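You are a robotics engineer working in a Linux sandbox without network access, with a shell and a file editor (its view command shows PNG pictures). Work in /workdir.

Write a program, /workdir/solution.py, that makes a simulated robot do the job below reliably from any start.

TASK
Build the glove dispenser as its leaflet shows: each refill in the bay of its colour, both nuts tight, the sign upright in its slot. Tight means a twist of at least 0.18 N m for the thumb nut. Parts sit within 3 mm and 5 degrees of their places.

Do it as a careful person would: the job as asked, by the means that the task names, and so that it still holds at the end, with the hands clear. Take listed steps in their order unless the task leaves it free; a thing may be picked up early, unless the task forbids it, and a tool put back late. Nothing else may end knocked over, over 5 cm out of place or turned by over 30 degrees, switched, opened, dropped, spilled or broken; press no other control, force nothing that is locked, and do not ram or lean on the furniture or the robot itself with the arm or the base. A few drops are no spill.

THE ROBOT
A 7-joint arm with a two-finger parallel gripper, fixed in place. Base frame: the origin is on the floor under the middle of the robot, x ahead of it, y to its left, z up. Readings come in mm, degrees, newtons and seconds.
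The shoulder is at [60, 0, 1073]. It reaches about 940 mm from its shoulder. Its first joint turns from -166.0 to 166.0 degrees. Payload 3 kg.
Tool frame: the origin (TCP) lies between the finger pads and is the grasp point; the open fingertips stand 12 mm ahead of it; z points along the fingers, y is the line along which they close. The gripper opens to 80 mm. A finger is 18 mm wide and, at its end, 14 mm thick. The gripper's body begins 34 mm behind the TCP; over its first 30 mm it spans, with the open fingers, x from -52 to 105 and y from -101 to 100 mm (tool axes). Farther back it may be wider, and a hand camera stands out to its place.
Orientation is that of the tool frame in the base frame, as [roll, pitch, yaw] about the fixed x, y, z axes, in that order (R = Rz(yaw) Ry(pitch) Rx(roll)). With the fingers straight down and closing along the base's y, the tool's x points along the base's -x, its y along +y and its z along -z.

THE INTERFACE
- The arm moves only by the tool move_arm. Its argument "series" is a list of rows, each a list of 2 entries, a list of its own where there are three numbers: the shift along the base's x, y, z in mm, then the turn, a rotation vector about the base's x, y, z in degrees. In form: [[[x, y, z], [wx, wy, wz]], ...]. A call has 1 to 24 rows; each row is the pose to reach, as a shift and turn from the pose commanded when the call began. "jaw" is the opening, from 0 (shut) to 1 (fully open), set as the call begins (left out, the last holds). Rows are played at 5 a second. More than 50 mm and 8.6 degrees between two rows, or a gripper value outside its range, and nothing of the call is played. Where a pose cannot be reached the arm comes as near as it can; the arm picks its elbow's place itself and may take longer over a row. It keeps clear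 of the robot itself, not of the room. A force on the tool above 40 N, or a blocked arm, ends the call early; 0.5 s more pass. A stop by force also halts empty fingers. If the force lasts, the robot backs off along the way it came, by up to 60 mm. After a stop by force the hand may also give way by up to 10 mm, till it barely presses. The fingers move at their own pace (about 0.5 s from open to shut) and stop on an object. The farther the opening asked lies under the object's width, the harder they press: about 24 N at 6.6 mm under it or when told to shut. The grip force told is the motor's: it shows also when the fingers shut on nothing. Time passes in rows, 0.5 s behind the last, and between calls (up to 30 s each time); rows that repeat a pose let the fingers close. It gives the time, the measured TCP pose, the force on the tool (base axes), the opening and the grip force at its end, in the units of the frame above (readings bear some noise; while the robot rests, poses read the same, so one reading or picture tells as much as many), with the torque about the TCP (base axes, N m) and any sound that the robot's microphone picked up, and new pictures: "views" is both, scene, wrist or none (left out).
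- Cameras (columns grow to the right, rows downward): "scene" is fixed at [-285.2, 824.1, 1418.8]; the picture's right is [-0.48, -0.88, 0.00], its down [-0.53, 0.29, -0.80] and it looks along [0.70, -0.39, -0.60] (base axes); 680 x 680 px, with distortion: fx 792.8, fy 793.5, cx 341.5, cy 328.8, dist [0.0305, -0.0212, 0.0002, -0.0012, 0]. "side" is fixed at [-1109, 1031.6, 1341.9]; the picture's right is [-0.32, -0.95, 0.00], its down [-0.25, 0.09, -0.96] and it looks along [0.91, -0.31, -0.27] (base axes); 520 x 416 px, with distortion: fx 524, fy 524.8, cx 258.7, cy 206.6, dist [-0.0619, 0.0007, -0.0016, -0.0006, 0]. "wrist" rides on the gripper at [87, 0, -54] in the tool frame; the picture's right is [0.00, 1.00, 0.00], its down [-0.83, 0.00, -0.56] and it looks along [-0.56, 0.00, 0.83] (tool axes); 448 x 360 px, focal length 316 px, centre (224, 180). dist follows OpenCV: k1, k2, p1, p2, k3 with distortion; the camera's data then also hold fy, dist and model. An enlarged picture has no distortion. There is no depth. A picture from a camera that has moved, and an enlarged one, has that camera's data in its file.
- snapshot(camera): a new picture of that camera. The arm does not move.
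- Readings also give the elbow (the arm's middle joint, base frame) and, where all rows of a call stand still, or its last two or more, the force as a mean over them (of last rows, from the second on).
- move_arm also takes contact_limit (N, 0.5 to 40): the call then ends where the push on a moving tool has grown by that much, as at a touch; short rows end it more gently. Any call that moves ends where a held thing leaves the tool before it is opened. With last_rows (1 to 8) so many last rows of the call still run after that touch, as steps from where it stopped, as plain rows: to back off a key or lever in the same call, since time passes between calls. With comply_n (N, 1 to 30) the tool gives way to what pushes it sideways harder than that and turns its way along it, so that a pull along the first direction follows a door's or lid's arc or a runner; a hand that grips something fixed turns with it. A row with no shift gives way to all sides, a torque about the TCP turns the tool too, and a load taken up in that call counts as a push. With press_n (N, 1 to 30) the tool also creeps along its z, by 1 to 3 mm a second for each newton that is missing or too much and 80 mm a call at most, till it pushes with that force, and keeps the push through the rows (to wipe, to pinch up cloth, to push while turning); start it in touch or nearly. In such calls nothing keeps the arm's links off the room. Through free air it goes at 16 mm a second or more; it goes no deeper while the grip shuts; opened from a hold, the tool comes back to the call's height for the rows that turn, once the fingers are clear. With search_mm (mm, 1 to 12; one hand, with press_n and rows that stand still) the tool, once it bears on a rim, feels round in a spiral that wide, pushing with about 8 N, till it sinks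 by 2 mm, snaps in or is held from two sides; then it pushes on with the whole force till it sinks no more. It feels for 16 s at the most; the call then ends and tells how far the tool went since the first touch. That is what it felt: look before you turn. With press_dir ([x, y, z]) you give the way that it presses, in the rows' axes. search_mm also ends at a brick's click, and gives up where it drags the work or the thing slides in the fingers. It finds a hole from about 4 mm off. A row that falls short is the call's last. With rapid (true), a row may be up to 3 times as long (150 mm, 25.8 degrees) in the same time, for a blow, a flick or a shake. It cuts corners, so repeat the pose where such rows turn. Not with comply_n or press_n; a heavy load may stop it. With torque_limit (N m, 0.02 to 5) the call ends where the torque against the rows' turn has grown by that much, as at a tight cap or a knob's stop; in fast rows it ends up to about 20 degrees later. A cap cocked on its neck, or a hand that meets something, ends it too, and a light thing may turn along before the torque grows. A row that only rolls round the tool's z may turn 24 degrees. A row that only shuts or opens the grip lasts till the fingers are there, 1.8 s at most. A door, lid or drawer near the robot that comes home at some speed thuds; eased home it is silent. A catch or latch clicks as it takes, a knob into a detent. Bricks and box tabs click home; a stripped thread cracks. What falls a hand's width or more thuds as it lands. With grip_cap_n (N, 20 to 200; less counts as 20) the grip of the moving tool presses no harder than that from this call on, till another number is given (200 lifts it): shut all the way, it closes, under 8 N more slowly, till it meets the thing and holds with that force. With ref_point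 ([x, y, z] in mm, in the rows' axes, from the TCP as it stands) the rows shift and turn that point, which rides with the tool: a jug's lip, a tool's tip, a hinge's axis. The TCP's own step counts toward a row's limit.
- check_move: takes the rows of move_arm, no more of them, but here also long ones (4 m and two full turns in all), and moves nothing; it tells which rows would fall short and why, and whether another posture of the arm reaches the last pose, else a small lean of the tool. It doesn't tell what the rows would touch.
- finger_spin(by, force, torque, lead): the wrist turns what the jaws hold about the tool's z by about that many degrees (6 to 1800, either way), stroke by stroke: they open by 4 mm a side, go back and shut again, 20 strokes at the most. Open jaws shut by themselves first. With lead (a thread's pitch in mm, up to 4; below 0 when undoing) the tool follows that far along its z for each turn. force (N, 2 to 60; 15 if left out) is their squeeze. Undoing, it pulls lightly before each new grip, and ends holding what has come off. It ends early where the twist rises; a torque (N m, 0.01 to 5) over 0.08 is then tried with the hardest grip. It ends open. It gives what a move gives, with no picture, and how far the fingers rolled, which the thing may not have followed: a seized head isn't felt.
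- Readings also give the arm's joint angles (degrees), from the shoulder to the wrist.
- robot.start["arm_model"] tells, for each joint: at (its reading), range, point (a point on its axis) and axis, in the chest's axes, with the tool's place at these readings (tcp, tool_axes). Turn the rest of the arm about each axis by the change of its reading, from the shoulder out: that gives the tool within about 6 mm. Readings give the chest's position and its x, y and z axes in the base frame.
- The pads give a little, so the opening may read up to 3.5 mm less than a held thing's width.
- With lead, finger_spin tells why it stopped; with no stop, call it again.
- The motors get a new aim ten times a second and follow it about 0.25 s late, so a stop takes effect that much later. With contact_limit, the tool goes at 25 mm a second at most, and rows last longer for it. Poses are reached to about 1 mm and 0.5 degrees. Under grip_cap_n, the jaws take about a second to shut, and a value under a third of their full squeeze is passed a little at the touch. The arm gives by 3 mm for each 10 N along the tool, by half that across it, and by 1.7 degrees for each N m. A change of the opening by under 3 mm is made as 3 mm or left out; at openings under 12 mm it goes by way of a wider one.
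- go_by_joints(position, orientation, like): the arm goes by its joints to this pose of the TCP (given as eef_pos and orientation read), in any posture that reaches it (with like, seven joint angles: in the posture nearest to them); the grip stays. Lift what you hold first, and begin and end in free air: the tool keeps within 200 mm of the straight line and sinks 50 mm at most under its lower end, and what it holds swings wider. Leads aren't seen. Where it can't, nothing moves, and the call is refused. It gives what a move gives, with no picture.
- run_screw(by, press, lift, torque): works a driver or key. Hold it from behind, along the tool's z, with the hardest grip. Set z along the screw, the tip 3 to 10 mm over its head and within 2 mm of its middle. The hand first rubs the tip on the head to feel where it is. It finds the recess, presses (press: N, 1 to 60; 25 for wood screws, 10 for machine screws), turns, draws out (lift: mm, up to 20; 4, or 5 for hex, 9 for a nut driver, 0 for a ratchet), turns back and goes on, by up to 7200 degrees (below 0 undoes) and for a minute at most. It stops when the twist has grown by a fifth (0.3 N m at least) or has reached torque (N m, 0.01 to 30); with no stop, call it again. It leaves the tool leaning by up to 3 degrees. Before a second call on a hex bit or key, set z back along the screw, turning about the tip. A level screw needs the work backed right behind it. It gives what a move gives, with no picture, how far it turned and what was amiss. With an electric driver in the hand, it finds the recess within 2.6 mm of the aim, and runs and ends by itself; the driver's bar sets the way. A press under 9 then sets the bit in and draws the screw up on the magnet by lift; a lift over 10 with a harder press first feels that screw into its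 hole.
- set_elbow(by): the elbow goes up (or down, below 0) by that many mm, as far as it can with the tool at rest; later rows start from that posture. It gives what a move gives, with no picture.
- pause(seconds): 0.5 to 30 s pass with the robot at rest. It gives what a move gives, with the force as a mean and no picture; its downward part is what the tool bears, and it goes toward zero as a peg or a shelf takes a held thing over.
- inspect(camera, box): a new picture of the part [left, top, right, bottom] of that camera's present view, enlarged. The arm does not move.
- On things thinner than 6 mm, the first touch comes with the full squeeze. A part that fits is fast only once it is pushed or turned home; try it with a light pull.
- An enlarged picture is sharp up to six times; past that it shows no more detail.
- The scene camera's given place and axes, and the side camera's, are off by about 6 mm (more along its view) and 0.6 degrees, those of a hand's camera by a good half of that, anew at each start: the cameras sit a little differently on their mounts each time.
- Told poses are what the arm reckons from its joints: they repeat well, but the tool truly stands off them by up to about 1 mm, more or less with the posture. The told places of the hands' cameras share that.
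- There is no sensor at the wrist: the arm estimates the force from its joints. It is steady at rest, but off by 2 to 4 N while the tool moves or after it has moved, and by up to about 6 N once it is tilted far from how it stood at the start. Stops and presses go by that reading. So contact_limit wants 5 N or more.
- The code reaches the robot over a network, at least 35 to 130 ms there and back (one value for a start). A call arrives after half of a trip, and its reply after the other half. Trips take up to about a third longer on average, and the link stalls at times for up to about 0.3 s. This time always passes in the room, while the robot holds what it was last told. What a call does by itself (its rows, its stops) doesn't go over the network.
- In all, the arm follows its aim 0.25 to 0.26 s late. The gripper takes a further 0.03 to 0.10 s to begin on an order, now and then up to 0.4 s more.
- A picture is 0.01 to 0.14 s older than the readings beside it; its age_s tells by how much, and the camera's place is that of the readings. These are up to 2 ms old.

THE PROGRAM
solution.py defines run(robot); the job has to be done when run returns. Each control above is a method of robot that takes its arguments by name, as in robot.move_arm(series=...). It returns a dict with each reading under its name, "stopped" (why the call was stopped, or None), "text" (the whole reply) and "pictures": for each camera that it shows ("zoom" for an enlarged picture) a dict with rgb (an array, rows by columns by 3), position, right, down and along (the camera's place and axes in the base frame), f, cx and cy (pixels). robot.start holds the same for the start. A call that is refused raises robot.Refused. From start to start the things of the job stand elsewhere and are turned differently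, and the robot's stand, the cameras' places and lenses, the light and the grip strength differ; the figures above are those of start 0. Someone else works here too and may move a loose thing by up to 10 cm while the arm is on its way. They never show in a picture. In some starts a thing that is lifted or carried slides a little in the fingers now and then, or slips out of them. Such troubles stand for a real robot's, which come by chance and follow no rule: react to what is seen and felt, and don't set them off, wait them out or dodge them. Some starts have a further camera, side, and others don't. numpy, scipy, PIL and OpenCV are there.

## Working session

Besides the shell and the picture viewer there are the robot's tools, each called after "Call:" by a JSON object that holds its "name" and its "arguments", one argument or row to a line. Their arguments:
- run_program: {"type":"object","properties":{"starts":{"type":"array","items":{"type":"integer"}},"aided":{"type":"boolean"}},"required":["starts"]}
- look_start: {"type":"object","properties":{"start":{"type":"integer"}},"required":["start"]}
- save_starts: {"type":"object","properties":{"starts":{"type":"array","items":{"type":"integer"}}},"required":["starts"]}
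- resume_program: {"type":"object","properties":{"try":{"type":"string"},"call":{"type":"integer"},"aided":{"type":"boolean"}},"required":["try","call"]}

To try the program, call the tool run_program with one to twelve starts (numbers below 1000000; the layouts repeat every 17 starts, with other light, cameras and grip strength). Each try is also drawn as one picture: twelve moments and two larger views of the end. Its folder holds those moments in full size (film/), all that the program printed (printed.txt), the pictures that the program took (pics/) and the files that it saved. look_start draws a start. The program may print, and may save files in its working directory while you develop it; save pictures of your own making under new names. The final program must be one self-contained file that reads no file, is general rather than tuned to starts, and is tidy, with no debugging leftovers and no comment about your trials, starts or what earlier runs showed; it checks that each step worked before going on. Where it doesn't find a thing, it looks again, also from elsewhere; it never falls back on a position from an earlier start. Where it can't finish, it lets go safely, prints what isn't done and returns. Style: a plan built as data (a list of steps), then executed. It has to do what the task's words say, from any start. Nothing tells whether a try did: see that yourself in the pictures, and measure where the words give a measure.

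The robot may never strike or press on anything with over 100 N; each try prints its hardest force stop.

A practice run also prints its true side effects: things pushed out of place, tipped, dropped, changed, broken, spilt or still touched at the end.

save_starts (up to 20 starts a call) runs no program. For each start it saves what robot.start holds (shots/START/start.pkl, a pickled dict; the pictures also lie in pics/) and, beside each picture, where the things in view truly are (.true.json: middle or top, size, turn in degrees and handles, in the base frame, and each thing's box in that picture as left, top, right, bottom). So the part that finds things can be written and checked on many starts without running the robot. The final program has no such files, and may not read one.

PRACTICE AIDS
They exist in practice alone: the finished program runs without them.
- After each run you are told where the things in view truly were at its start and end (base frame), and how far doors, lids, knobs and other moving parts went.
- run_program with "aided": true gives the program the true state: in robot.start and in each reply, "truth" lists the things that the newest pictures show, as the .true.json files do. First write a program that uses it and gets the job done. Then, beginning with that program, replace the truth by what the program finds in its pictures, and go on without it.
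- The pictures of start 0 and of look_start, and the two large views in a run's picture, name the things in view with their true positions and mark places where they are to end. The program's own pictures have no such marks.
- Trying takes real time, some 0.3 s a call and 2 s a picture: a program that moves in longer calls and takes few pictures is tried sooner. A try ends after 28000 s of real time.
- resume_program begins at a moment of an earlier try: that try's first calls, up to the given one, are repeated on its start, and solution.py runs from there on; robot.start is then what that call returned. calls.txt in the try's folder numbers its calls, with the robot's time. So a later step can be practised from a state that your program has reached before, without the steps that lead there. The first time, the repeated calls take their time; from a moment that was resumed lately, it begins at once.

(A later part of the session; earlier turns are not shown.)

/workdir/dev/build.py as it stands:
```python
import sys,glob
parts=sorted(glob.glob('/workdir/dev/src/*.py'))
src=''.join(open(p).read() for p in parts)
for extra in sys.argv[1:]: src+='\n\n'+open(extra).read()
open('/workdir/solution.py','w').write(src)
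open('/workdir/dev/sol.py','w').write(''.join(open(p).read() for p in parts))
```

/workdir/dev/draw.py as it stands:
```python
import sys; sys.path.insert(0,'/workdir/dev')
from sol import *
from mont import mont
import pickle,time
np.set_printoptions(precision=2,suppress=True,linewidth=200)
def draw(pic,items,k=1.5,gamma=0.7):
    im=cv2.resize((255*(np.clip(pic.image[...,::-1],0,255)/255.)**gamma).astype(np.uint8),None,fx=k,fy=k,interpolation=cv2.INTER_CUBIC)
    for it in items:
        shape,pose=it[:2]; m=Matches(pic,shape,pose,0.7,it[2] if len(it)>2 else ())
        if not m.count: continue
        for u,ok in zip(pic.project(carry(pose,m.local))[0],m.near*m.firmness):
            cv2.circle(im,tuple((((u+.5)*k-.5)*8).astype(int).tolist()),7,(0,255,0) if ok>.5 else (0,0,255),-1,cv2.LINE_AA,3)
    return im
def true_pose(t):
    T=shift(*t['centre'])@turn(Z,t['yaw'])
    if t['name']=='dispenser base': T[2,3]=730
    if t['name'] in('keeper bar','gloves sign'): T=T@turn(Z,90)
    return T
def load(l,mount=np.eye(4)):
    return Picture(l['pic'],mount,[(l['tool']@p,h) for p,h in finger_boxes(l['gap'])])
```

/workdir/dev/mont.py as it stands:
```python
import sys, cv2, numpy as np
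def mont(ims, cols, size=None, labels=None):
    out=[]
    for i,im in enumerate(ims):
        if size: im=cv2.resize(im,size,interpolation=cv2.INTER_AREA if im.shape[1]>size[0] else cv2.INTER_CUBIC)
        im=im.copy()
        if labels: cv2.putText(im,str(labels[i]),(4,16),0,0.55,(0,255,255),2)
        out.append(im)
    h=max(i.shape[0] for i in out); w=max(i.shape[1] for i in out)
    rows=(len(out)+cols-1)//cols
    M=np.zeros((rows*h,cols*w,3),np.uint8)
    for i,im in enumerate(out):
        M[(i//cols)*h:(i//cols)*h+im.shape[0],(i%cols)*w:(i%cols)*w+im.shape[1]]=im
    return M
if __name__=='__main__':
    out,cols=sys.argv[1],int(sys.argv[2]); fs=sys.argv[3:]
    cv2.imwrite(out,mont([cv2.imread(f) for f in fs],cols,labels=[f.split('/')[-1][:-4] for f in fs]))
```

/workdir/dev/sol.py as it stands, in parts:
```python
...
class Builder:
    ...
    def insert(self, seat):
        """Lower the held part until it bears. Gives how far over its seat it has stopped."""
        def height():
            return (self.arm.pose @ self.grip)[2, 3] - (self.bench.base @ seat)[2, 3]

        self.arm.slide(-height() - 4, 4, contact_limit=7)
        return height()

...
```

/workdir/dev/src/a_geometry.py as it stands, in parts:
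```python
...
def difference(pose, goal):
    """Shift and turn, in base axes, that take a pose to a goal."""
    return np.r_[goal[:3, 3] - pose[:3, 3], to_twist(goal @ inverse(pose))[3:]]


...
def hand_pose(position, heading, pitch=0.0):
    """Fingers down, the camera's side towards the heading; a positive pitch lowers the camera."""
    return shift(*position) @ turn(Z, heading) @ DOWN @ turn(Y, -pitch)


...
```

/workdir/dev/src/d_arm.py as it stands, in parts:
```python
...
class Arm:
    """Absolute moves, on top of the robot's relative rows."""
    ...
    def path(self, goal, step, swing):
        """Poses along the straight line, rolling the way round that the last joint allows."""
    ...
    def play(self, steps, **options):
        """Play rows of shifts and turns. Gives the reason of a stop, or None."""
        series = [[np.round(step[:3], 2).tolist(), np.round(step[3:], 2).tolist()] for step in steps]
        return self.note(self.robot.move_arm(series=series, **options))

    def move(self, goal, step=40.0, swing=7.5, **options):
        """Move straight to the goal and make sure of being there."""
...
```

```bash
cd /workdir/runs/010_start0 && head -95 printed.txt | cut -c1-250; python ../../dev/mont.py ../../v/a.png 2 fit01[3-9].jpg fit02[0-2].jpg
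```

```text
> find_base
> calibrate
  #2 t3 move_a 10 [[377.81, 53.23, -101.35], [1.2, 4.35, -33.09]] {'jaw': 1.0} -> [367.3, 506.6, 940.5] F[1.0, 1.3, 0.3] g79.9/0.0 q7 94.7 ez 1349 
 FIT0 calibrate<w sup 0.14 col 0.09 seen 0.91 moved [-1.58  1.18  2.25  1.6   0.25  0.54] at [428.47 470.36 735.42] yaw -47.37 sd [0.3  0.21 0.55 0.16 0.16 0.12]
 FIT1 calibrate<w sup 0.91 col 1.00 seen 0.90 moved [-0.32 -0.03  0.64  0.48 -0.34  0.07] at [431.86 482.97 732.31] yaw -47.25 sd [0.09 0.06 0.15 0.07 0.06 0.04]
 FIT2 calibrate<w sup 0.32 col 0.79 seen 0.91 moved [ 2.17  1.1  -1.81 -0.47 -0.91 -0.09] at [440.54 470.96 698.13] yaw -47.50 sd [0.25 0.25 0.54 0.21 0.13 0.09]
 FIT3 calibrate<w sup 0.39 col 0.83 seen 0.87 moved [ 0.63 -1.38 -1.54  2.4   0.02 -0.21] at [427.47 488.71 750.47] yaw -47.22 sd [0.17 0.17 0.31 0.2  0.3  0.07]
  #4 t7 move_a 12 [[63.12, -28.31, 12.09], [-3.09, 19.35, 84.61]] {'jaw': 1.0} -> [430.6, 478.1, 953.1] F[0.3, -0.3, 0.1] g79.9/0.1 q7 11.3 ez 1293 
 FIT4 calibrate<w sup 0.91 col 1.00 seen 0.86 moved [ 4.47  0.67 -0.71  0.5  -0.16 -0.25] at [435.38 480.15 731.59] yaw -47.50 sd [0.06 0.06 0.16 0.08 0.15 0.04]
 FIT5 calibrate<w sup 0.91 col 1.00 seen 0.86 moved [-0.07 -0.08  1.05  0.5  -0.16 -0.05] at [435.38 480.15 731.59] yaw -47.50 sd [0.06 0.06 0.16 0.08 0.15 0.04]
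 FIT6 calibrate<w sup 0.36 col 0.77 seen 0.85 moved [-1.82 -0.58 -0.26  0.3   1.38  0.4 ] at [436.74 479.4  752.87] yaw -46.83 sd [0.12 0.12 0.35 0.15 0.39 0.07]
 FIT7 calibrate<w sup 0.31 col 0.70 seen 0.90 moved [-0.44 -1.37 -3.19 -0.92 -1.14 -0.13] at [429.37 482.78 691.27] yaw -47.55 sd [0.13 0.14 0.36 0.19 0.19 0.09]
  #6 t10 move_a 11 [[44.68, -39.72, -8.88], [15.03, 0.25, 79.34]] {'jaw': 1.0} -> [474.8, 438.4, 945.0] F[1.1, -0.8, -0.1] g79.9/0.0 q7 -61.5 ez 1331 
 FIT8 calibrate<w sup 0.82 col 0.92 seen 0.99 moved [-0.62  1.86 -0.02  0.35  0.59  0.29] at [436.33 481.86 731.57] yaw -47.21 sd [0.09 0.07 0.2  0.13 0.07 0.06]
 FIT9 calibrate<w sup 0.94 col 0.92 seen 0.99 moved [-1.3  -0.36 -1.9   0.25  0.28  0.05] at [436.49 481.87 731.9 ] yaw -47.12 sd [0.07 0.07 0.15 0.07 0.06 0.04]
 FIT10 calibrate<w sup 0.43 col 0.66 seen 0.92 moved [-0.25 -0.9   0.26 -1.04  0.54  0.03] at [448.76 475.62 753.49] yaw -46.87 sd [0.13 0.12 0.26 0.11 0.13 0.06]
 FIT11 calibrate<w sup 0.42 col 0.74 seen 0.99 moved [-2.04  0.49 -5.52 -0.86  0.87 -0.  ] at [415.13 492.62 693.56] yaw -47.32 sd [0.21 0.18 0.36 0.1  0.13 0.07]
 FIT12 calibrate<w sup 0.35 col 0.33 seen 0.99 moved [-2.68  1.59 -2.09 -0.31  0.7   0.37] at [412.   497.61 696.99] yaw -46.94 sd [0.24 0.18 0.41 0.1  0.14 0.07]
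  #8 t14 move_a 12 [[-14.27, 63.74, 4.98], [-1.05, -7.56, 84.82]] {'jaw': 1.0} -> [461.2, 502.2, 949.6] F[2.0, -0.4, -0.6] g79.9/0.1 q7 -131.6 ez 1309 
 FIT13 calibrate<w sup 0.52 col 0.62 seen 0.96 moved [-1.99  0.11 -0.95 -0.14 -0.25 -0.19] at [435.21 483.4  730.94] yaw -47.32 sd [0.12 0.1  0.18 0.13 0.12 0.06]
 FIT14 calibrate<w sup 0.93 col 0.80 seen 0.96 moved [-0.53  0.58 -0.64 -0.05  0.1   0.22] at [432.86 486.32 731.64] yaw -47.32 sd [0.06 0.06 0.13 0.07 0.07 0.03]
 FIT15 calibrate<w sup 0.65 col 1.00 seen 0.50 moved [ 0.04 -1.49  0.04 -0.   -0.    0.  ] at [460.34 503.41 949.57] yaw 37.10 sd [0.08 0.07 0.17 0.02 0.02 0.02]
 MOUNT [ 3.51  1.92  3.73  0.29 -0.14  0.11] BASE [433.87 482.86 728.52] -47.42782101272284
> survey
  #13 t19 move_a 18 [[-325.58, 73.91, 108.59], [0.67, 1.16, -134.4]] {'jaw': 1.0} -> [135.0, 576.0, 1058.2] F[0.3, 0.1, -0.7] g79.9/0.0 q7 11.1 ez 1347 
  #15 t23 move_a 8 [[282.2, -117.74, -0.01], [-0.23, 0.1, -30.15]] {'jaw': 1.0} -> [417.5, 458.3, 1058.3] F[1.2, 0.2, -0.1] g79.9/0.1 q7 7.2 ez 1351 
  #17 t27 move_a 8 [[182.71, -244.34, -0.11], [-0.36, -0.34, -30.58]] {'jaw': 1.0} -> [600.3, 214.1, 1058.1] F[0.4, 0.1, -0.4] g79.9/0.1 q7 4.2 ez 1355 
 PARTS [('cheek', [253.6, 593.7, 757.9]), ('cheek', [193.3, 646.3, 757.6]), ('blue refill', [275.9, 782.3, 756.8]), ('green refill', [325.8, 738.2, 758.0]), ('orange refill', [376.5, 695.2, 756.9]), ('keeper bar', [620.9, 353.8, 726.8]), ('thumb nut'
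> fit cheek
 GRASP cheek cost 0.17 gap 36.0 grip [-0.   0.  25.5] pitch 0 posture [176.49  22.94] [ 164.03 -160.63]
 GRASP cheek cost 0.17 gap 36.0 grip [-0.   0.  25.5] pitch 0 posture [141.45  29.15] [ 164.03 -160.63]
> take cheek
 GRASP cheek cost 0.17 gap 36.0 grip [-0.   0.  25.5] pitch 0 posture [176.49  22.94] [ 164.03 -160.63]
  #19 t33 move_a 14 [[-346.71, 379.64, -167.58], [8.38, -11.75, 26.86]] {'jaw': 1.0} -> [254.0, 593.0, 890.3] F[1.1, 0.6, -1.1] g79.9/0.1 q7 39.8 ez 1306 
  #20 t35 move_a 2 [[-0.41, 0.74, -46.89], [0.28, 0.02, 0.2]] {'jaw': 1.0} -> [253.5, 594.1, 843.7] F[0.9, -0.4, 1.0] g79.9/0.1 q7 42.2 ez 1285 
 FIT16 fit_part<take sup 1.00 col 1.00 seen 0.99 moved [ 1.46 -0.49 -0.43  0.14 -0.1   0.04] at [252.81 595.07 757.48] yaw 139.05 sd [0.11 0.11 0.14 0.14 0.15 0.07]
 GRASP cheek cost 0.17 gap 36.0 grip [-0.   0.  25.5] pitch 0 posture [175.42  23.  ] [ 164.03 -160.63]
  #22 t36 move_a 2 [[-0.69, 0.97, -29.72], [-0.16, 0.27, 0.25]] {'jaw': np.float64(0.45)} -> [251.8, 595.9, 813.9] F[0.8, -0.1, -0.9] g36.2/0.0 q7 43.4 ez 1268 
  #23 t37 move_a 2 [[1.0, -1.0, 0.0], [0.0, 0.0, 0.0]]  -> [253.1, 595.0, 813.8] F[0.5, 0.2, -1.3] g36.2/0.1 q7 43.2 ez 1268 
  #24 t39 move_a 7 [[-0.0, -0.0, -31.0], [0.0, 0.0, 0.0]] {'contact_limit': 7} -> [253.1, 594.8, 782.7] F[-0.5, 0.2, -0.9] g36.2/0.1 q7 44.3 ez 1251 
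  #25 t40 move_a 2 [[0.0, 0.0, 0.0], [0.0, 0.0, 0.0]] {'jaw': 0.0} -> [253.5, 594.4, 782.9] F[-0.4, -0.2, -1.0] g18.1/24.1 q7 43.7 ez 1251 
  #26 t42 move_a 5 [[0.0, 0.0, 25.0], [0.0, 0.0, 0.0]]  -> [253.6, 594.7, 807.8] F[1.1, 1.0, -1.3] g18.1/23.8 q7 42.7 ez 1266 
> line_up
  #27 t43 move_a 5 [[0.0, 0.0, 137.64], [0.0, 0.0, 0.0]]  -> [252.9, 593.9, 945.6] F[2.4, 0.0, -1.1] g18.1/24.1 q7 36.9 ez 1326 
  #28 t48 move_a 22 [[97.74, -27.52, -0.15], [-0.08, 0.1, 159.16]]  -> [351.6, 566.7, 945.1] F[1.7, 0.4, -0.9] g18.1/24.0 q7 -118.1 ez 1276 
  #29 t49 move_a 2 [[8.89, -2.5, -0.01], [-0.01, -0.0, 14.47]]  -> [359.9, 564.5, 945.3] F[0.6, 0.0, -0.9] g18.1/24.1 q7 -132.4 ez 1270 
  #30 t50 move_a 2 [[-0.38, -0.63, -41.86], [0.01, 0.14, 0.23]]  -> [359.5, 564.2, 903.4] F[1.7, 0.5, -1.2] g18.1/23.7 q7 -131.5 ez 1254 
 FIT17 see_load<line_up sup 0.99 col 1.00 seen 0.62 moved [-0.83  1.96  0.61 -0.21  0.34  0.2 ] at [360.95 565.37 878.59] yaw -46.96 sd [0.17 0.16 0.27 0.13 0.12 0.23]
 FIT18 refit_base<line_up sup 0.96 col 0.93 seen 0.43 moved [ 1.4  -1.4   0.9   0.03 -0.02 -0.09] at [433.78 480.89 729.42] yaw -47.52 sd [0.06 0.08 0.16 0.07 0.07 0.05]
  #33 t51 move_a 1 [[-1.02, -4.07, 0.29], [-0.03, -0.49, -0.56]]  -> [359.1, 559.4, 903.8] F[1.5, 1.0, -2.7] g18.1/24.2 q7 -130.7 ez 1257 
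 FIT19 see_load<line_up sup 0.99 col 1.00 seen 0.63 moved [-0.27 -0.2  -0.41  0.07  0.22  0.  ] at [360.47 560.49 878.59] yaw -47.46 sd [0.16 0.17 0.28 0.12 0.12 0.23]
 FIT20 refit_base<line_up sup 0.91 col 0.93 seen 0.42 moved [-0.16  0.06 -0.02  0.05  0.01  0.07] at [433.72 481.05 729.41] yaw -47.45 sd [0.06 0.07 0.15 0.07 0.07 0.05]
  #36 t53 move_a 3 [[-0.0, -0.0, -12.0], [0.0, 0.0, 0.0]]  -> [358.7, 559.4, 892.3] F[0.2, 0.1, -2.6] g18.1/23.8 q7 -130.4 ez 1252 
  #37 t54 move_a 2 [[0.0, 1.0, -0.0], [0.0, -0.0, 0.0]]  -> [358.5, 560.8, 891.4] F[0.8, -0.5, -2.8] g18.1/24.3 q7 -130.3 ez 1251 
> insert
  #38 t55 move_a 24 [[-0.0, -0.0, -104.0], [0.0, 0.0, 0.0]] {'contact_limit': 7} -> [358.1, 560.9, 887.0] F[0.0, -0.9, -1.3] g18.1/23.9 q7 -130.1 ez 1250 stopped in row 3: the force on the tool changed by as much as was asked; the commanded pose now 
     TEXT wrist_torque: [0.12, -0.09, -0.05] | stopped in row 3: the force on the tool changed by as much as was asked; the commanded pose now lies on the row's line, as far along as the tool got
cheek height 95.89127657236884
> let_go
  #39 t56 move_a 2 [[0.0, 0.0, 0.0], [0.0, 0.0, 0.0]] {'jaw': 0.3} -> [358.1, 561.0, 887.0] F[0.3, -0.4, -1.5] g24.0/0.0 q7 -130.1 ez 1250 
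  #40 t58 move_a 7 [[0.0, 0.0, 50.0], [0.0, 0.0, 0.0]]  -> [359.0, 560.6, 937.3] F[1.1, 0.2, -0.2] g24.0/0.0 q7 -132.3 ez 1271 
> fit cheek
 GRASP cheek cost 0.58 gap 36.0 grip [-0.   0.  25.5] pitch 0 posture [141.45  29.15] [ 201.57 -180.7 ]
> take cheek
 GRASP cheek cost 0.58 gap 36.0 grip [-0.   0.  25.5] pitch 0 posture [141.45  29.15] [ 201.57 -180.7 ]
  #41 t63 move_a 22 [[-151.91, 78.55, -42.07], [0.88, -0.34, -158.87]] {'jaw': 1.0} -> [206.7, 639.3, 894.7] F[1.2, -1.4, -0.6] g79.9/0.0 q7 30.4 ez 1286 
  #42 t64 move_a 2 [[-13.81, 7.14, -3.82], [-0.02, -0.06, -14.44]] {'jaw': 1.0} -> [192.7, 646.9, 891.8] F[0.7, -0.5, -0.8] g79.9/0.1 q7 45.1 ez 1284 
  #43 t65 move_a 2 [[0.59, -0.61, -48.69], [0.42, 0.03, 0.19]] {'jaw': 1.0} -> [193.5, 645.9, 842.0] F[1.0, -0.2, -1.4] g79.9/0.0 q7 46.8 ez 1263 
 FIT21 fit_part<take sup 1.00 col 1.00 seen 0.99 moved [ 1.74  0.01  0.17 -0.23 -0.12 -0.14] at [191.96 647.42 757.78] yaw 139.05 sd [0.11 0.11 0.14 0.14 0.15 0.08]
 GRASP cheek cost 0.58 gap 36.0 grip [-0.   0.  25.5] pitch 0 posture [140.65  29.43] [ 201.57 -180.7 ]
  #45 t67 move_a 2 [[-1.54, 1.52, -27.72], [0.06, 0.22, -0.05]] {'jaw': np.float64(0.45)} -> [192.3, 647.2, 814.6] F[1.4, 0.3, 0.0] g36.2/0.1 q7 47.4 ez 1248 
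  #46 t69 move_a 7 [[-0.0, -0.0, -31.0], [0.0, 0.0, 0.0]] {'contact_limit': 7} -> [192.1, 647.3, 784.0] F[1.1, -0.3, -0.4] g36.2/0.0 q7 48.1 ez 1231 
  #47 t70 move_a 2 [[0.0, 0.0, 0.0], [0.0, 0.0, 0.0]] {'jaw': 0.0} -> [192.0, 647.1, 783.6] F[1.1, -0.4, -0.3] g18.1/23.7 q7 48.1 ez 1231 
  #48 t71 move_a 5 [[0.0, 0.0, 25.0], [0.0, 0.0, 0.0]]  -> [192.2, 647.0, 808.0] F[0.9, -1.1, -2.1] g18.1/24.3 q7 47.4 ez 1245 
> line_up
  #49 t73 move_a 5 [[0.0, 0.0, 138.73], [0.0, 0.0, 0.0]]  -> [191.4, 647.1, 947.9] F[1.1, 0.9, 1.0] g18.1/23.8 q7 43.3 ez 1305 
  #50 t78 move_a 22 [[289.63, -225.57, -1.08], [-0.26, -0.03, 159.13]]  -> [481.1, 421.6, 947.0] F[0.6, 1.9, -0.5] g18.1/24.4 q7 -137.9 ez 1313 
  #51 t79 move_a 2 [[26.33, -20.51, -0.1], [0.0, -0.02, 14.47]]  -> [507.7, 400.7, 946.4] F[0.7, 0.4, -1.2] g18.1/23.7 q7 -154.5 ez 1304 
  #52 t80 move_a 2 [[-0.34, 0.32, -41.67], [-0.1, -0.19, -0.1]]  -> [507.3, 401.9, 904.2] F[0.2, -0.3, -0.5] g18.1/24.3 q7 -151.9 ez 1289 
 FIT22 see_load<line_up sup 1.00 col 1.00 seen 0.64 moved [-0.29  1.83  0.04 -0.16  0.23  0.1 ] at [508.58 402.96 878.42] yaw -47.36 sd [0.15 0.15 0.27 0.12 0.11 0.2 ]
 FIT23 refit_base<line_up sup 0.86 col 0.77 seen 0.38 moved [ 0.2   0.96  0.36  0.03 -0.02 -0.01] at [434.56 481.56 729.77] yaw -47.47 sd [0.07 0.06 0.17 0.07 0.07 0.05]
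  #55 t81 move_a 3 [[-0.0, -0.0, -11.0], [0.0, 0.0, 0.0]]  -> [507.5, 401.7, 893.4] F[0.2, -0.6, -0.7] g18.1/23.8 q7 -151.4 ez 1284 
  #56 t82 move_a 2 [[-0.0, -2.0, -0.0], [0.0, -0.0, -0.0]]  -> [507.6, 399.3, 893.4] F[0.5, -0.1, -1.1] g18.1/24.4 q7 -151.5 ez 1285 
  #57 t83 move_a 2 [[-1.0, 1.0, -0.0], [0.0, -0.0, -0.0]]  -> [506.7, 400.9, 893.6] F[0.5, -0.2, -1.7] g18.1/23.8 q7 -151.4 ez 1285 
  #58 t84 move_a 2 [[0.0, -1.0, -0.0], [0.0, -0.0, -0.0]]  -> [506.1, 399.8, 893.6] F[0.6, -0.1, -1.4] g18.1/23.6 q7 -151.4 ez 1286 
  #59 t85 move_a 2 [[1.0, 0.0, -0.0], [0.0, -0.0, -0.0]]  -> [507.3, 399.0, 893.5] F[0.5, -0.3, -1.2] g18.1/23.8 q7 -151.5 ez 1285 
> insert
  #60 t86 move_a 24 [[-0.0, -0.0, -105.0], [0.0, 0.0, 0.0]] {'contact_limit': 7} -> [506.8, 400.6, 886.7] F[0.8, -0.8, -0.1] g18.1/23.9 q7 -151.1 ez 1282 stopped in row 4: the force on the tool changed by as much as was asked; the commanded pose now 
     TEXT wrist_torque: [0.21, 0.13, -0.04] | stopped in row 4: the force on the tool changed by as much as was asked; the commanded pose now lies on the row's line, as far along as the tool got
cheek height 94.60949981039528
> let_go
  #61 t88 move_a 2 [[0.0, 0.0, 0.0], [0.0, 0.0, 0.0]] {'jaw': 0.3} -> [508.2, 399.5, 887.1] F[0.4, -1.3, 0.0] g24.0/0.3 q7 -151.4 ez 1282 
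  #62 t90 move_a 7 [[0.0, 0.0, 50.0], [0.0, 0.0, 0.0]]  -> [507.9, 399.1, 937.4] F[2.3, -0.6, -0.4] g24.0/0.0 q7 -154.1 ez 1304 
> fit blue refill
 GRASP blue refill cost 3.50 gap 48.0 grip [ 0. 28. 29.] pitch 0 posture [16.37 26.28] [206.85  15.76]
```

View /workdir/runs/010_start0/film.png

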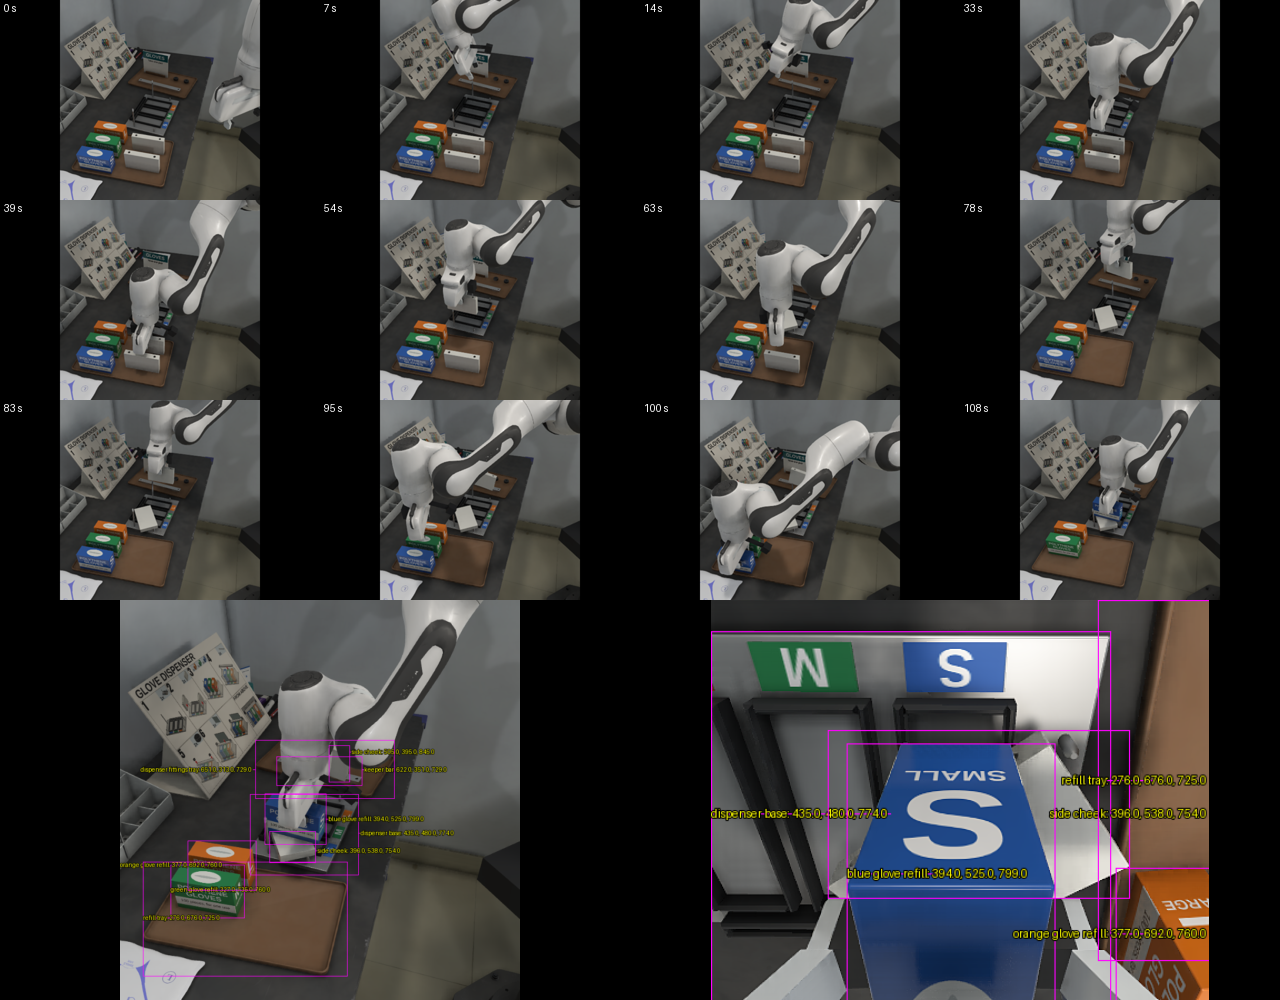

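```bash
cd /workdir/runs/010_start0 && python ../../dev/mont.py ../../v/a.png 1 fit015.jpg fit019.jpg fit020.jpg
```

```text
(no output)
```

View /workdir/v/a.png

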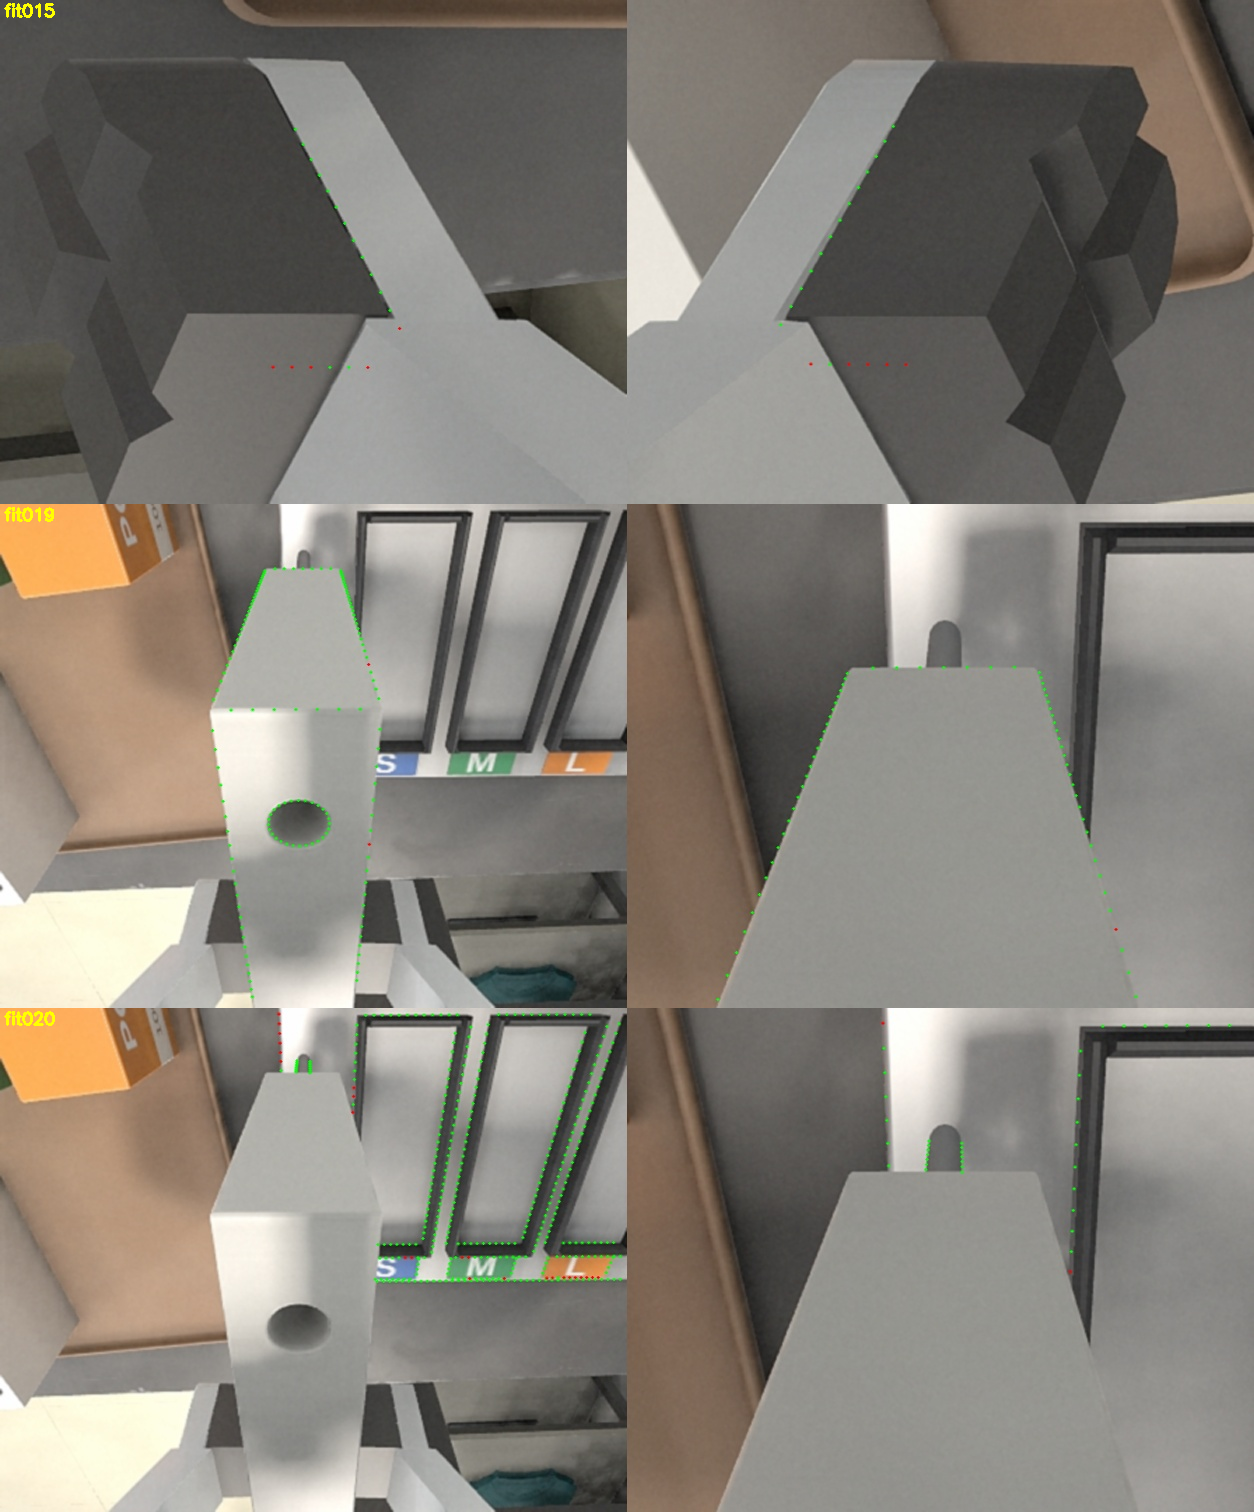

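```bash
cd /workdir && cat > dev/e_step.py <<'E'
import pickle
def run(robot):
    arm=Arm(robot); rng=np.random.default_rng(0); L=[]
    arm.move(hand_pose((480,430,950),30))
    def go(step,tag,n=2,**o):
        arm.play([np.array(step,float)]*n,**o); L.append((tag,np.array(step,float),arm.pose.copy(),arm.joints,arm.reply['orientation']))
    go([0]*6,'z')
    for a in (0,1,2,3,4,5):
        for sgn in (1,-1):
            for i in range(14):
                s=np.zeros(6); s[a]=sgn*(0.2 if a<3 else 0.1); go(s,f'a{a}')
    for i in range(10): go([0]*6,'z')
    for i in range(60): go(np.r_[np.round(rng.uniform(-1.5,1.5,2),1),0,0,0,0],'r')
    pickle.dump(L,open('log.pkl','wb'))
E
python dev/build.py dev/e_step.py
```

```text
(no output)
```

Call:
{"name": "run_program", "arguments": {
  "starts": [0],
  "aided": true
}}

```text
start 0: the program ran to its end; ended at 234 s after 241 calls; force stops 0; side effects: none; picture: runs/011_start0/film.png
truly, at the start (base frame, mm): dispenser base middle [435.0, 480.0, 774.0], turned -47.0 degrees; side cheek middle [195.0, 643.0, 760.0], turned -41.0 degrees; side cheek middle [255.0, 591.0, 760.0], turned -41.0 degrees; blue glove refill middle [277.0, 778.0, 760.0], turned -41.0 degrees; green glove refill middle [327.0, 735.0, 760.0], turned -41.0 degrees; orange glove refill middle [377.0, 692.0, 760.0], turned -41.0 degrees; keeper bar middle [622.0, 351.0, 729.0], turned 37.0 degrees; gloves sign middle [730.0, 315.0, 791.0], turned 37.0 degrees; thumb nut middle [626.0, 245.0, 731.0], turned -53.0 degrees; thumb nut middle [578.0, 209.0, 731.0], turned -53.0 degrees
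truly, at the end (base frame, mm): dispenser base middle [435.0, 480.0, 774.0], turned -47.0 degrees; side cheek middle [195.0, 643.0, 760.0], turned -41.0 degrees; side cheek middle [255.0, 591.0, 760.0], turned -41.0 degrees; blue glove refill middle [277.0, 778.0, 760.0], turned -41.0 degrees; green glove refill middle [327.0, 735.0, 760.0], turned -41.0 degrees; orange glove refill middle [377.0, 692.0, 760.0], turned -41.0 degrees; keeper bar middle [622.0, 351.0, 729.0], turned 37.0 degrees; gloves sign middle [730.0, 315.0, 791.0], turned 37.0 degrees; thumb nut middle [626.0, 245.0, 731.0], turned -53.0 degrees; thumb nut middle [578.0, 209.0, 731.0], turned -53.0 degrees; dispenser fittings tray middle [651.0, 313.0, 729.0], turned -53.0 degrees; refill tray middle [276.0, 676.0, 725.0], turned -41.0 degrees; glove dispenser leaflet middle [862.0, 561.0, 853.0], turned -45.0 degrees
```

```bash
cd /workdir && python - <<'E'
import sys; sys.path.insert(0,'dev')
from draw import *
L=pickle.load(open('runs/011_start0/log.pkl','rb'))
P0=L[0][2]; c=np.zeros(6)
for i,(tag,s,P,q,o) in enumerate(L):
    c+=s
    if tag in('a0','a1','a3','a5') and (i-1)%28<20 or tag=='z' or (tag=='r' and i<200): print(tag,c[[0,1,3,5]],difference(P0,P))
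E
```

```text
z [0. 0. 0. 0.] [0. 0. 0. 0. 0. 0.]
a0 [0.2 0.  0.  0. ] [0. 0. 0. 0. 0. 0.]
a0 [0.4 0.  0.  0. ] [0. 0. 0. 0. 0. 0.]
a0 [0.6 0.  0.  0. ] [ 1.2 -0.4 -0.1  0.   0.   0. ]
a0 [0.8 0.  0.  0. ] [ 1.1 -0.3 -0.1  0.   0.   0. ]
a0 [1. 0. 0. 0.] [ 1.1 -0.3 -0.1  0.   0.   0. ]
a0 [1.2 0.  0.  0. ] [ 1.1  0.5 -0.3  0.   0.   0. ]
a0 [1.4 0.  0.  0. ] [ 1.2  0.5 -0.2  0.   0.   0. ]
a0 [1.6 0.  0.  0. ] [ 2.3 -0.1  0.   0.   0.   0. ]
a0 [1.8 0.  0.  0. ] [2.2 0.  0.  0.  0.  0. ]
a0 [2. 0. 0. 0.] [2.2 0.  0.  0.  0.  0. ]
a0 [2.2 0.  0.  0. ] [2.2 0.  0.  0.  0.  0. ]
a0 [2.4 0.  0.  0. ] [2.2 0.  0.  0.  0.  0. ]
a0 [2.6 0.  0.  0. ] [2.2 0.  0.  0.  0.  0. ]
a0 [2.8 0.  0.  0. ] [ 3.1 -0.4 -0.1  0.   0.   0. ]
a0 [2.6 0.  0.  0. ] [ 3.  -0.4 -0.1  0.   0.   0. ]
a0 [2.4 0.  0.  0. ] [2.2 0.2 0.  0.  0.  0. ]
a0 [2.2 0.  0.  0. ] [2.2 0.1 0.  0.  0.  0. ]
a0 [2. 0. 0. 0.] [2.2 0.1 0.  0.  0.  0. ]
a0 [1.8 0.  0.  0. ] [2.2 0.1 0.  0.  0.  0. ]
a0 [1.6 0.  0.  0. ] [2.2 0.1 0.  0.  0.  0. ]
a1 [0.  0.2 0.  0. ] [-0.1  0.8 -0.3  0.   0.   0. ]
a1 [0.  0.4 0.  0. ] [-0.1  0.8 -0.3  0.   0.   0. ]
a1 [0.  0.6 0.  0. ] [-0.1  0.8 -0.3  0.   0.   0. ]
a1 [0.  0.8 0.  0. ] [-0.1  0.8 -0.3  0.   0.   0. ]
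a1 [0. 1. 0. 0.] [-0.1  0.8 -0.3  0.   0.   0. ]
a1 [0.  1.2 0.  0. ] [ 0.4  1.4 -0.4  0.   0.   0. ]
a1 [0.  1.4 0.  0. ] [ 0.4  1.4 -0.3  0.   0.   0. ]
a1 [0.  1.6 0.  0. ] [ 0.4  1.4 -0.4  0.   0.   0. ]
a1 [0.  1.8 0.  0. ] [ 0.4  1.4 -0.4  0.   0.   0. ]
a1 [0. 2. 0. 0.] [ 0.4  1.4 -0.4  0.   0.   0. ]
a1 [0.  2.2 0.  0. ] [ 0.1  2.9 -0.4  0.   0.   0. ]
a1 [0.  2.4 0.  0. ] [ 0.1  2.8 -0.4  0.   0.   0. ]
a1 [0.  2.6 0.  0. ] [ 0.1  2.8 -0.4  0.   0.   0. ]
a1 [0.  2.8 0.  0. ] [ 0.1  2.8 -0.4  0.   0.   0. ]
a1 [0.  2.6 0.  0. ] [ 0.1  2.8 -0.4  0.   0.   0. ]
a1 [0.  2.4 0.  0. ] [ 0.1  2.8 -0.4  0.   0.   0. ]
a1 [0.  2.2 0.  0. ] [ 0.1  2.8 -0.4  0.   0.   0. ]
a1 [0. 2. 0. 0.] [ 0.1  2.8 -0.4  0.   0.   0. ]
a1 [0.  1.8 0.  0. ] [ 0.4  1.3 -0.2  0.   0.   0. ]
a1 [0.  1.6 0.  0. ] [ 0.4  1.4 -0.2  0.   0.   0. ]
a3 [0.  0.  0.1 0. ] [ 0.1  0.4 -0.2  0.   0.   0. ]
a3 [0.  0.  0.2 0. ] [ 0.1   0.4  -0.1   0.46 -0.2   0.  ]
a3 [0.  0.  0.3 0. ] [ 0.1   0.3  -0.2   0.46 -0.2   0.  ]
a3 [0.  0.  0.4 0. ] [ 0.1   0.3  -0.2   0.46 -0.2   0.  ]
a3 [0.  0.  0.5 0. ] [ 0.1   0.3  -0.2   0.46 -0.2   0.  ]
a3 [0.  0.  0.6 0. ] [ 0.1   0.3  -0.2   0.46 -0.2   0.  ]
a3 [0.  0.  0.7 0. ] [ 0.1   0.3  -0.2   0.46 -0.2   0.  ]
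a3 [0.  0.  0.8 0. ] [ 0.    0.2   0.    0.92 -0.4   0.  ]
a3 [0.  0.  0.9 0. ] [ 0.    0.2  -0.2   0.92 -0.4   0.  ]
a3 [0. 0. 1. 0.] [ 0.    0.3  -0.2   0.92 -0.4   0.  ]
a3 [0.  0.  1.1 0. ] [ 0.    0.2  -0.2   0.92 -0.4   0.  ]
a3 [0.  0.  1.2 0. ] [ 0.4  -0.1  -0.2   1.12  0.06  0.  ]
a3 [0.  0.  1.3 0. ] [ 0.4   0.   -0.1   1.17 -0.02  0.  ]
a3 [0.  0.  1.4 0. ] [ 0.3  -0.1   0.    1.54 -0.27  0.01]
a3 [0.  0.  1.3 0. ] [ 0.3  -0.1  -0.1   1.54 -0.27  0.01]
a3 [0.  0.  1.2 0. ] [ 0.3  -0.1  -0.1   1.54 -0.27  0.01]
a3 [0.  0.  1.1 0. ] [ 0.3  -0.1  -0.2   1.12  0.06  0.  ]
a3 [0. 0. 1. 0.] [ 0.4   0.    0.    1.17 -0.02  0.  ]
a3 [0.  0.  0.9 0. ] [ 0.4  -0.1  -0.1   1.17 -0.02  0.  ]
a3 [0.  0.  0.8 0. ] [ 0.4  -0.1  -0.1   1.12  0.06  0.  ]
a5 [0.  0.  0.  0.1] [0.2 0.5 0.1 0.  0.  0. ]
a5 [0.  0.  0.  0.2] [0.2 0.5 0.1 0.  0.  0.5]
a5 [0.  0.  0.  0.3] [0.2 0.5 0.1 0.  0.  0.5]
a5 [0.  0.  0.  0.4] [0.2 0.5 0.1 0.  0.  0.5]
a5 [0.  0.  0.  0.5] [0.2 0.5 0.1 0.  0.  0.5]
a5 [0.  0.  0.  0.6] [0.2 0.5 0.1 0.  0.  0.5]
a5 [0.  0.  0.  0.7] [0.2 0.5 0.1 0.  0.  1. ]
a5 [0.  0.  0.  0.8] [0.2 0.5 0.1 0.  0.  1. ]
a5 [0.  0.  0.  0.9] [0.2 0.5 0.1 0.  0.  1. ]
a5 [0. 0. 0. 1.] [0.2 0.5 0.1 0.  0.  1. ]
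a5 [0.  0.  0.  1.1] [0.2 0.5 0.1 0.  0.  1. ]
a5 [0.  0.  0.  1.2] [0.2 0.5 0.1 0.  0.  1.5]
a5 [0.  0.  0.  1.3] [0.2 0.5 0.1 0.  0.  1.5]
a5 [0.  0.  0.  1.4] [0.2 0.5 0.1 0.  0.  1.5]
a5 [0.  0.  0.  1.3] [0.2 0.5 0.1 0.  0.  1.5]
a5 [0.  0.  0.  1.2] [0.2 0.5 0.1 0.  0.  1.5]
a5 [0.  0.  0.  1.1] [0.2 0.5 0.1 0.  0.  1.5]
a5 [0. 0. 0. 1.] [0.2 0.5 0.1 0.  0.  1.5]
a5 [0.  0.  0.  0.9] [ 0.2  0.5  0.1 -0.   0.   1. ]
a5 [0.  0.  0.  0.8] [ 0.2  0.5  0.1 -0.   0.   1. ]
z [0. 0. 0. 0.] [ 0.2  0.5  0.1 -0.  -0.   0.5]
z [0. 0. 0. 0.] [ 0.2  0.5  0.1 -0.  -0.   0.5]
z [0. 0. 0. 0.] [ 0.2  0.5  0.1 -0.  -0.   0.5]
z [0. 0. 0. 0.] [ 0.2  0.5  0.1 -0.  -0.   0.5]
z [0. 0. 0. 0.] [ 0.2  0.5  0.1 -0.  -0.   0.5]
z [0. 0. 0. 0.] [ 0.2  0.5  0.1 -0.  -0.   0.5]
z [0. 0. 0. 0.] [ 0.2  0.5  0.1 -0.  -0.   0.5]
z [0. 0. 0. 0.] [ 0.2  0.5  0.1 -0.  -0.   0.5]
z [0. 0. 0. 0.] [ 0.2  0.5  0.1 -0.  -0.   0.5]
z [0. 0. 0. 0.] [ 0.2  0.5  0.1 -0.  -0.   0.5]
r [ 0.4 -0.7  0.   0. ] [ 0.6 -1.1  0.  -0.  -0.   0.5]
r [-1.  -2.2  0.   0. ] [-0.7 -2.2 -0.3 -0.  -0.   0.5]
r [-0.1 -1.   0.   0. ] [ 0.3 -1.1  0.  -0.  -0.   0.5]
r [ 0.2 -0.3  0.   0. ] [ 0.8 -0.1 -0.1 -0.  -0.   0.5]
r [0.3 1.  0.  0. ] [ 0.5  1.3 -0.3 -0.  -0.   0.5]
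r [ 1.2 -0.5  0.   0. ] [ 1.5 -0.8 -0.2 -0.  -0.   0.5]
r [ 2.3 -1.9  0.   0. ] [ 2.5 -2.3 -0.2 -0.  -0.   0.5]
r [ 3.  -2.9  0.   0. ] [ 3.3 -2.5 -0.1 -0.  -0.   0.5]
r [ 4.1 -2.8  0.   0. ] [ 4.3 -3.1 -0.2 -0.  -0.   0.5]
r [ 3.5 -3.   0.   0. ] [ 4.2 -3.1 -0.2 -0.  -0.   0.5]
r [ 2.1 -4.1  0.   0. ] [ 2.6 -4.  -0.2 -0.  -0.   0.5]
r [ 2.6 -3.7  0.   0. ] [ 2.6 -4.  -0.4 -0.  -0.   0.5]
r [ 2.9 -4.   0.   0. ] [ 2.6 -4.  -0.3 -0.  -0.   0.5]
r [ 4.4 -2.6  0.   0. ] [ 4.1 -2.6 -0.3 -0.  -0.   0.5]
r [ 5.  -2.1  0.   0. ] [ 4.6 -1.8 -0.3 -0.  -0.   0.5]
r [ 5.6 -2.4  0.   0. ] [ 5.7 -2.2 -0.3 -0.  -0.   0.5]
r [ 4.5 -1.7  0.   0. ] [ 4.7 -1.8 -0.2 -0.  -0.   0.5]
r [ 4.6 -2.3  0.   0. ] [ 4.7 -1.8 -0.2 -0.  -0.   0.5]
r [ 4.6 -1.1  0.   0. ] [ 5.1 -0.8 -0.4 -0.  -0.   0.5]
r [ 5.9 -1.5  0.   0. ] [ 6.1 -1.3 -0.5 -0.  -0.   0.5]
r [ 6.1 -2.   0.   0. ] [ 6.1 -1.3 -0.5 -0.  -0.   0.5]
```

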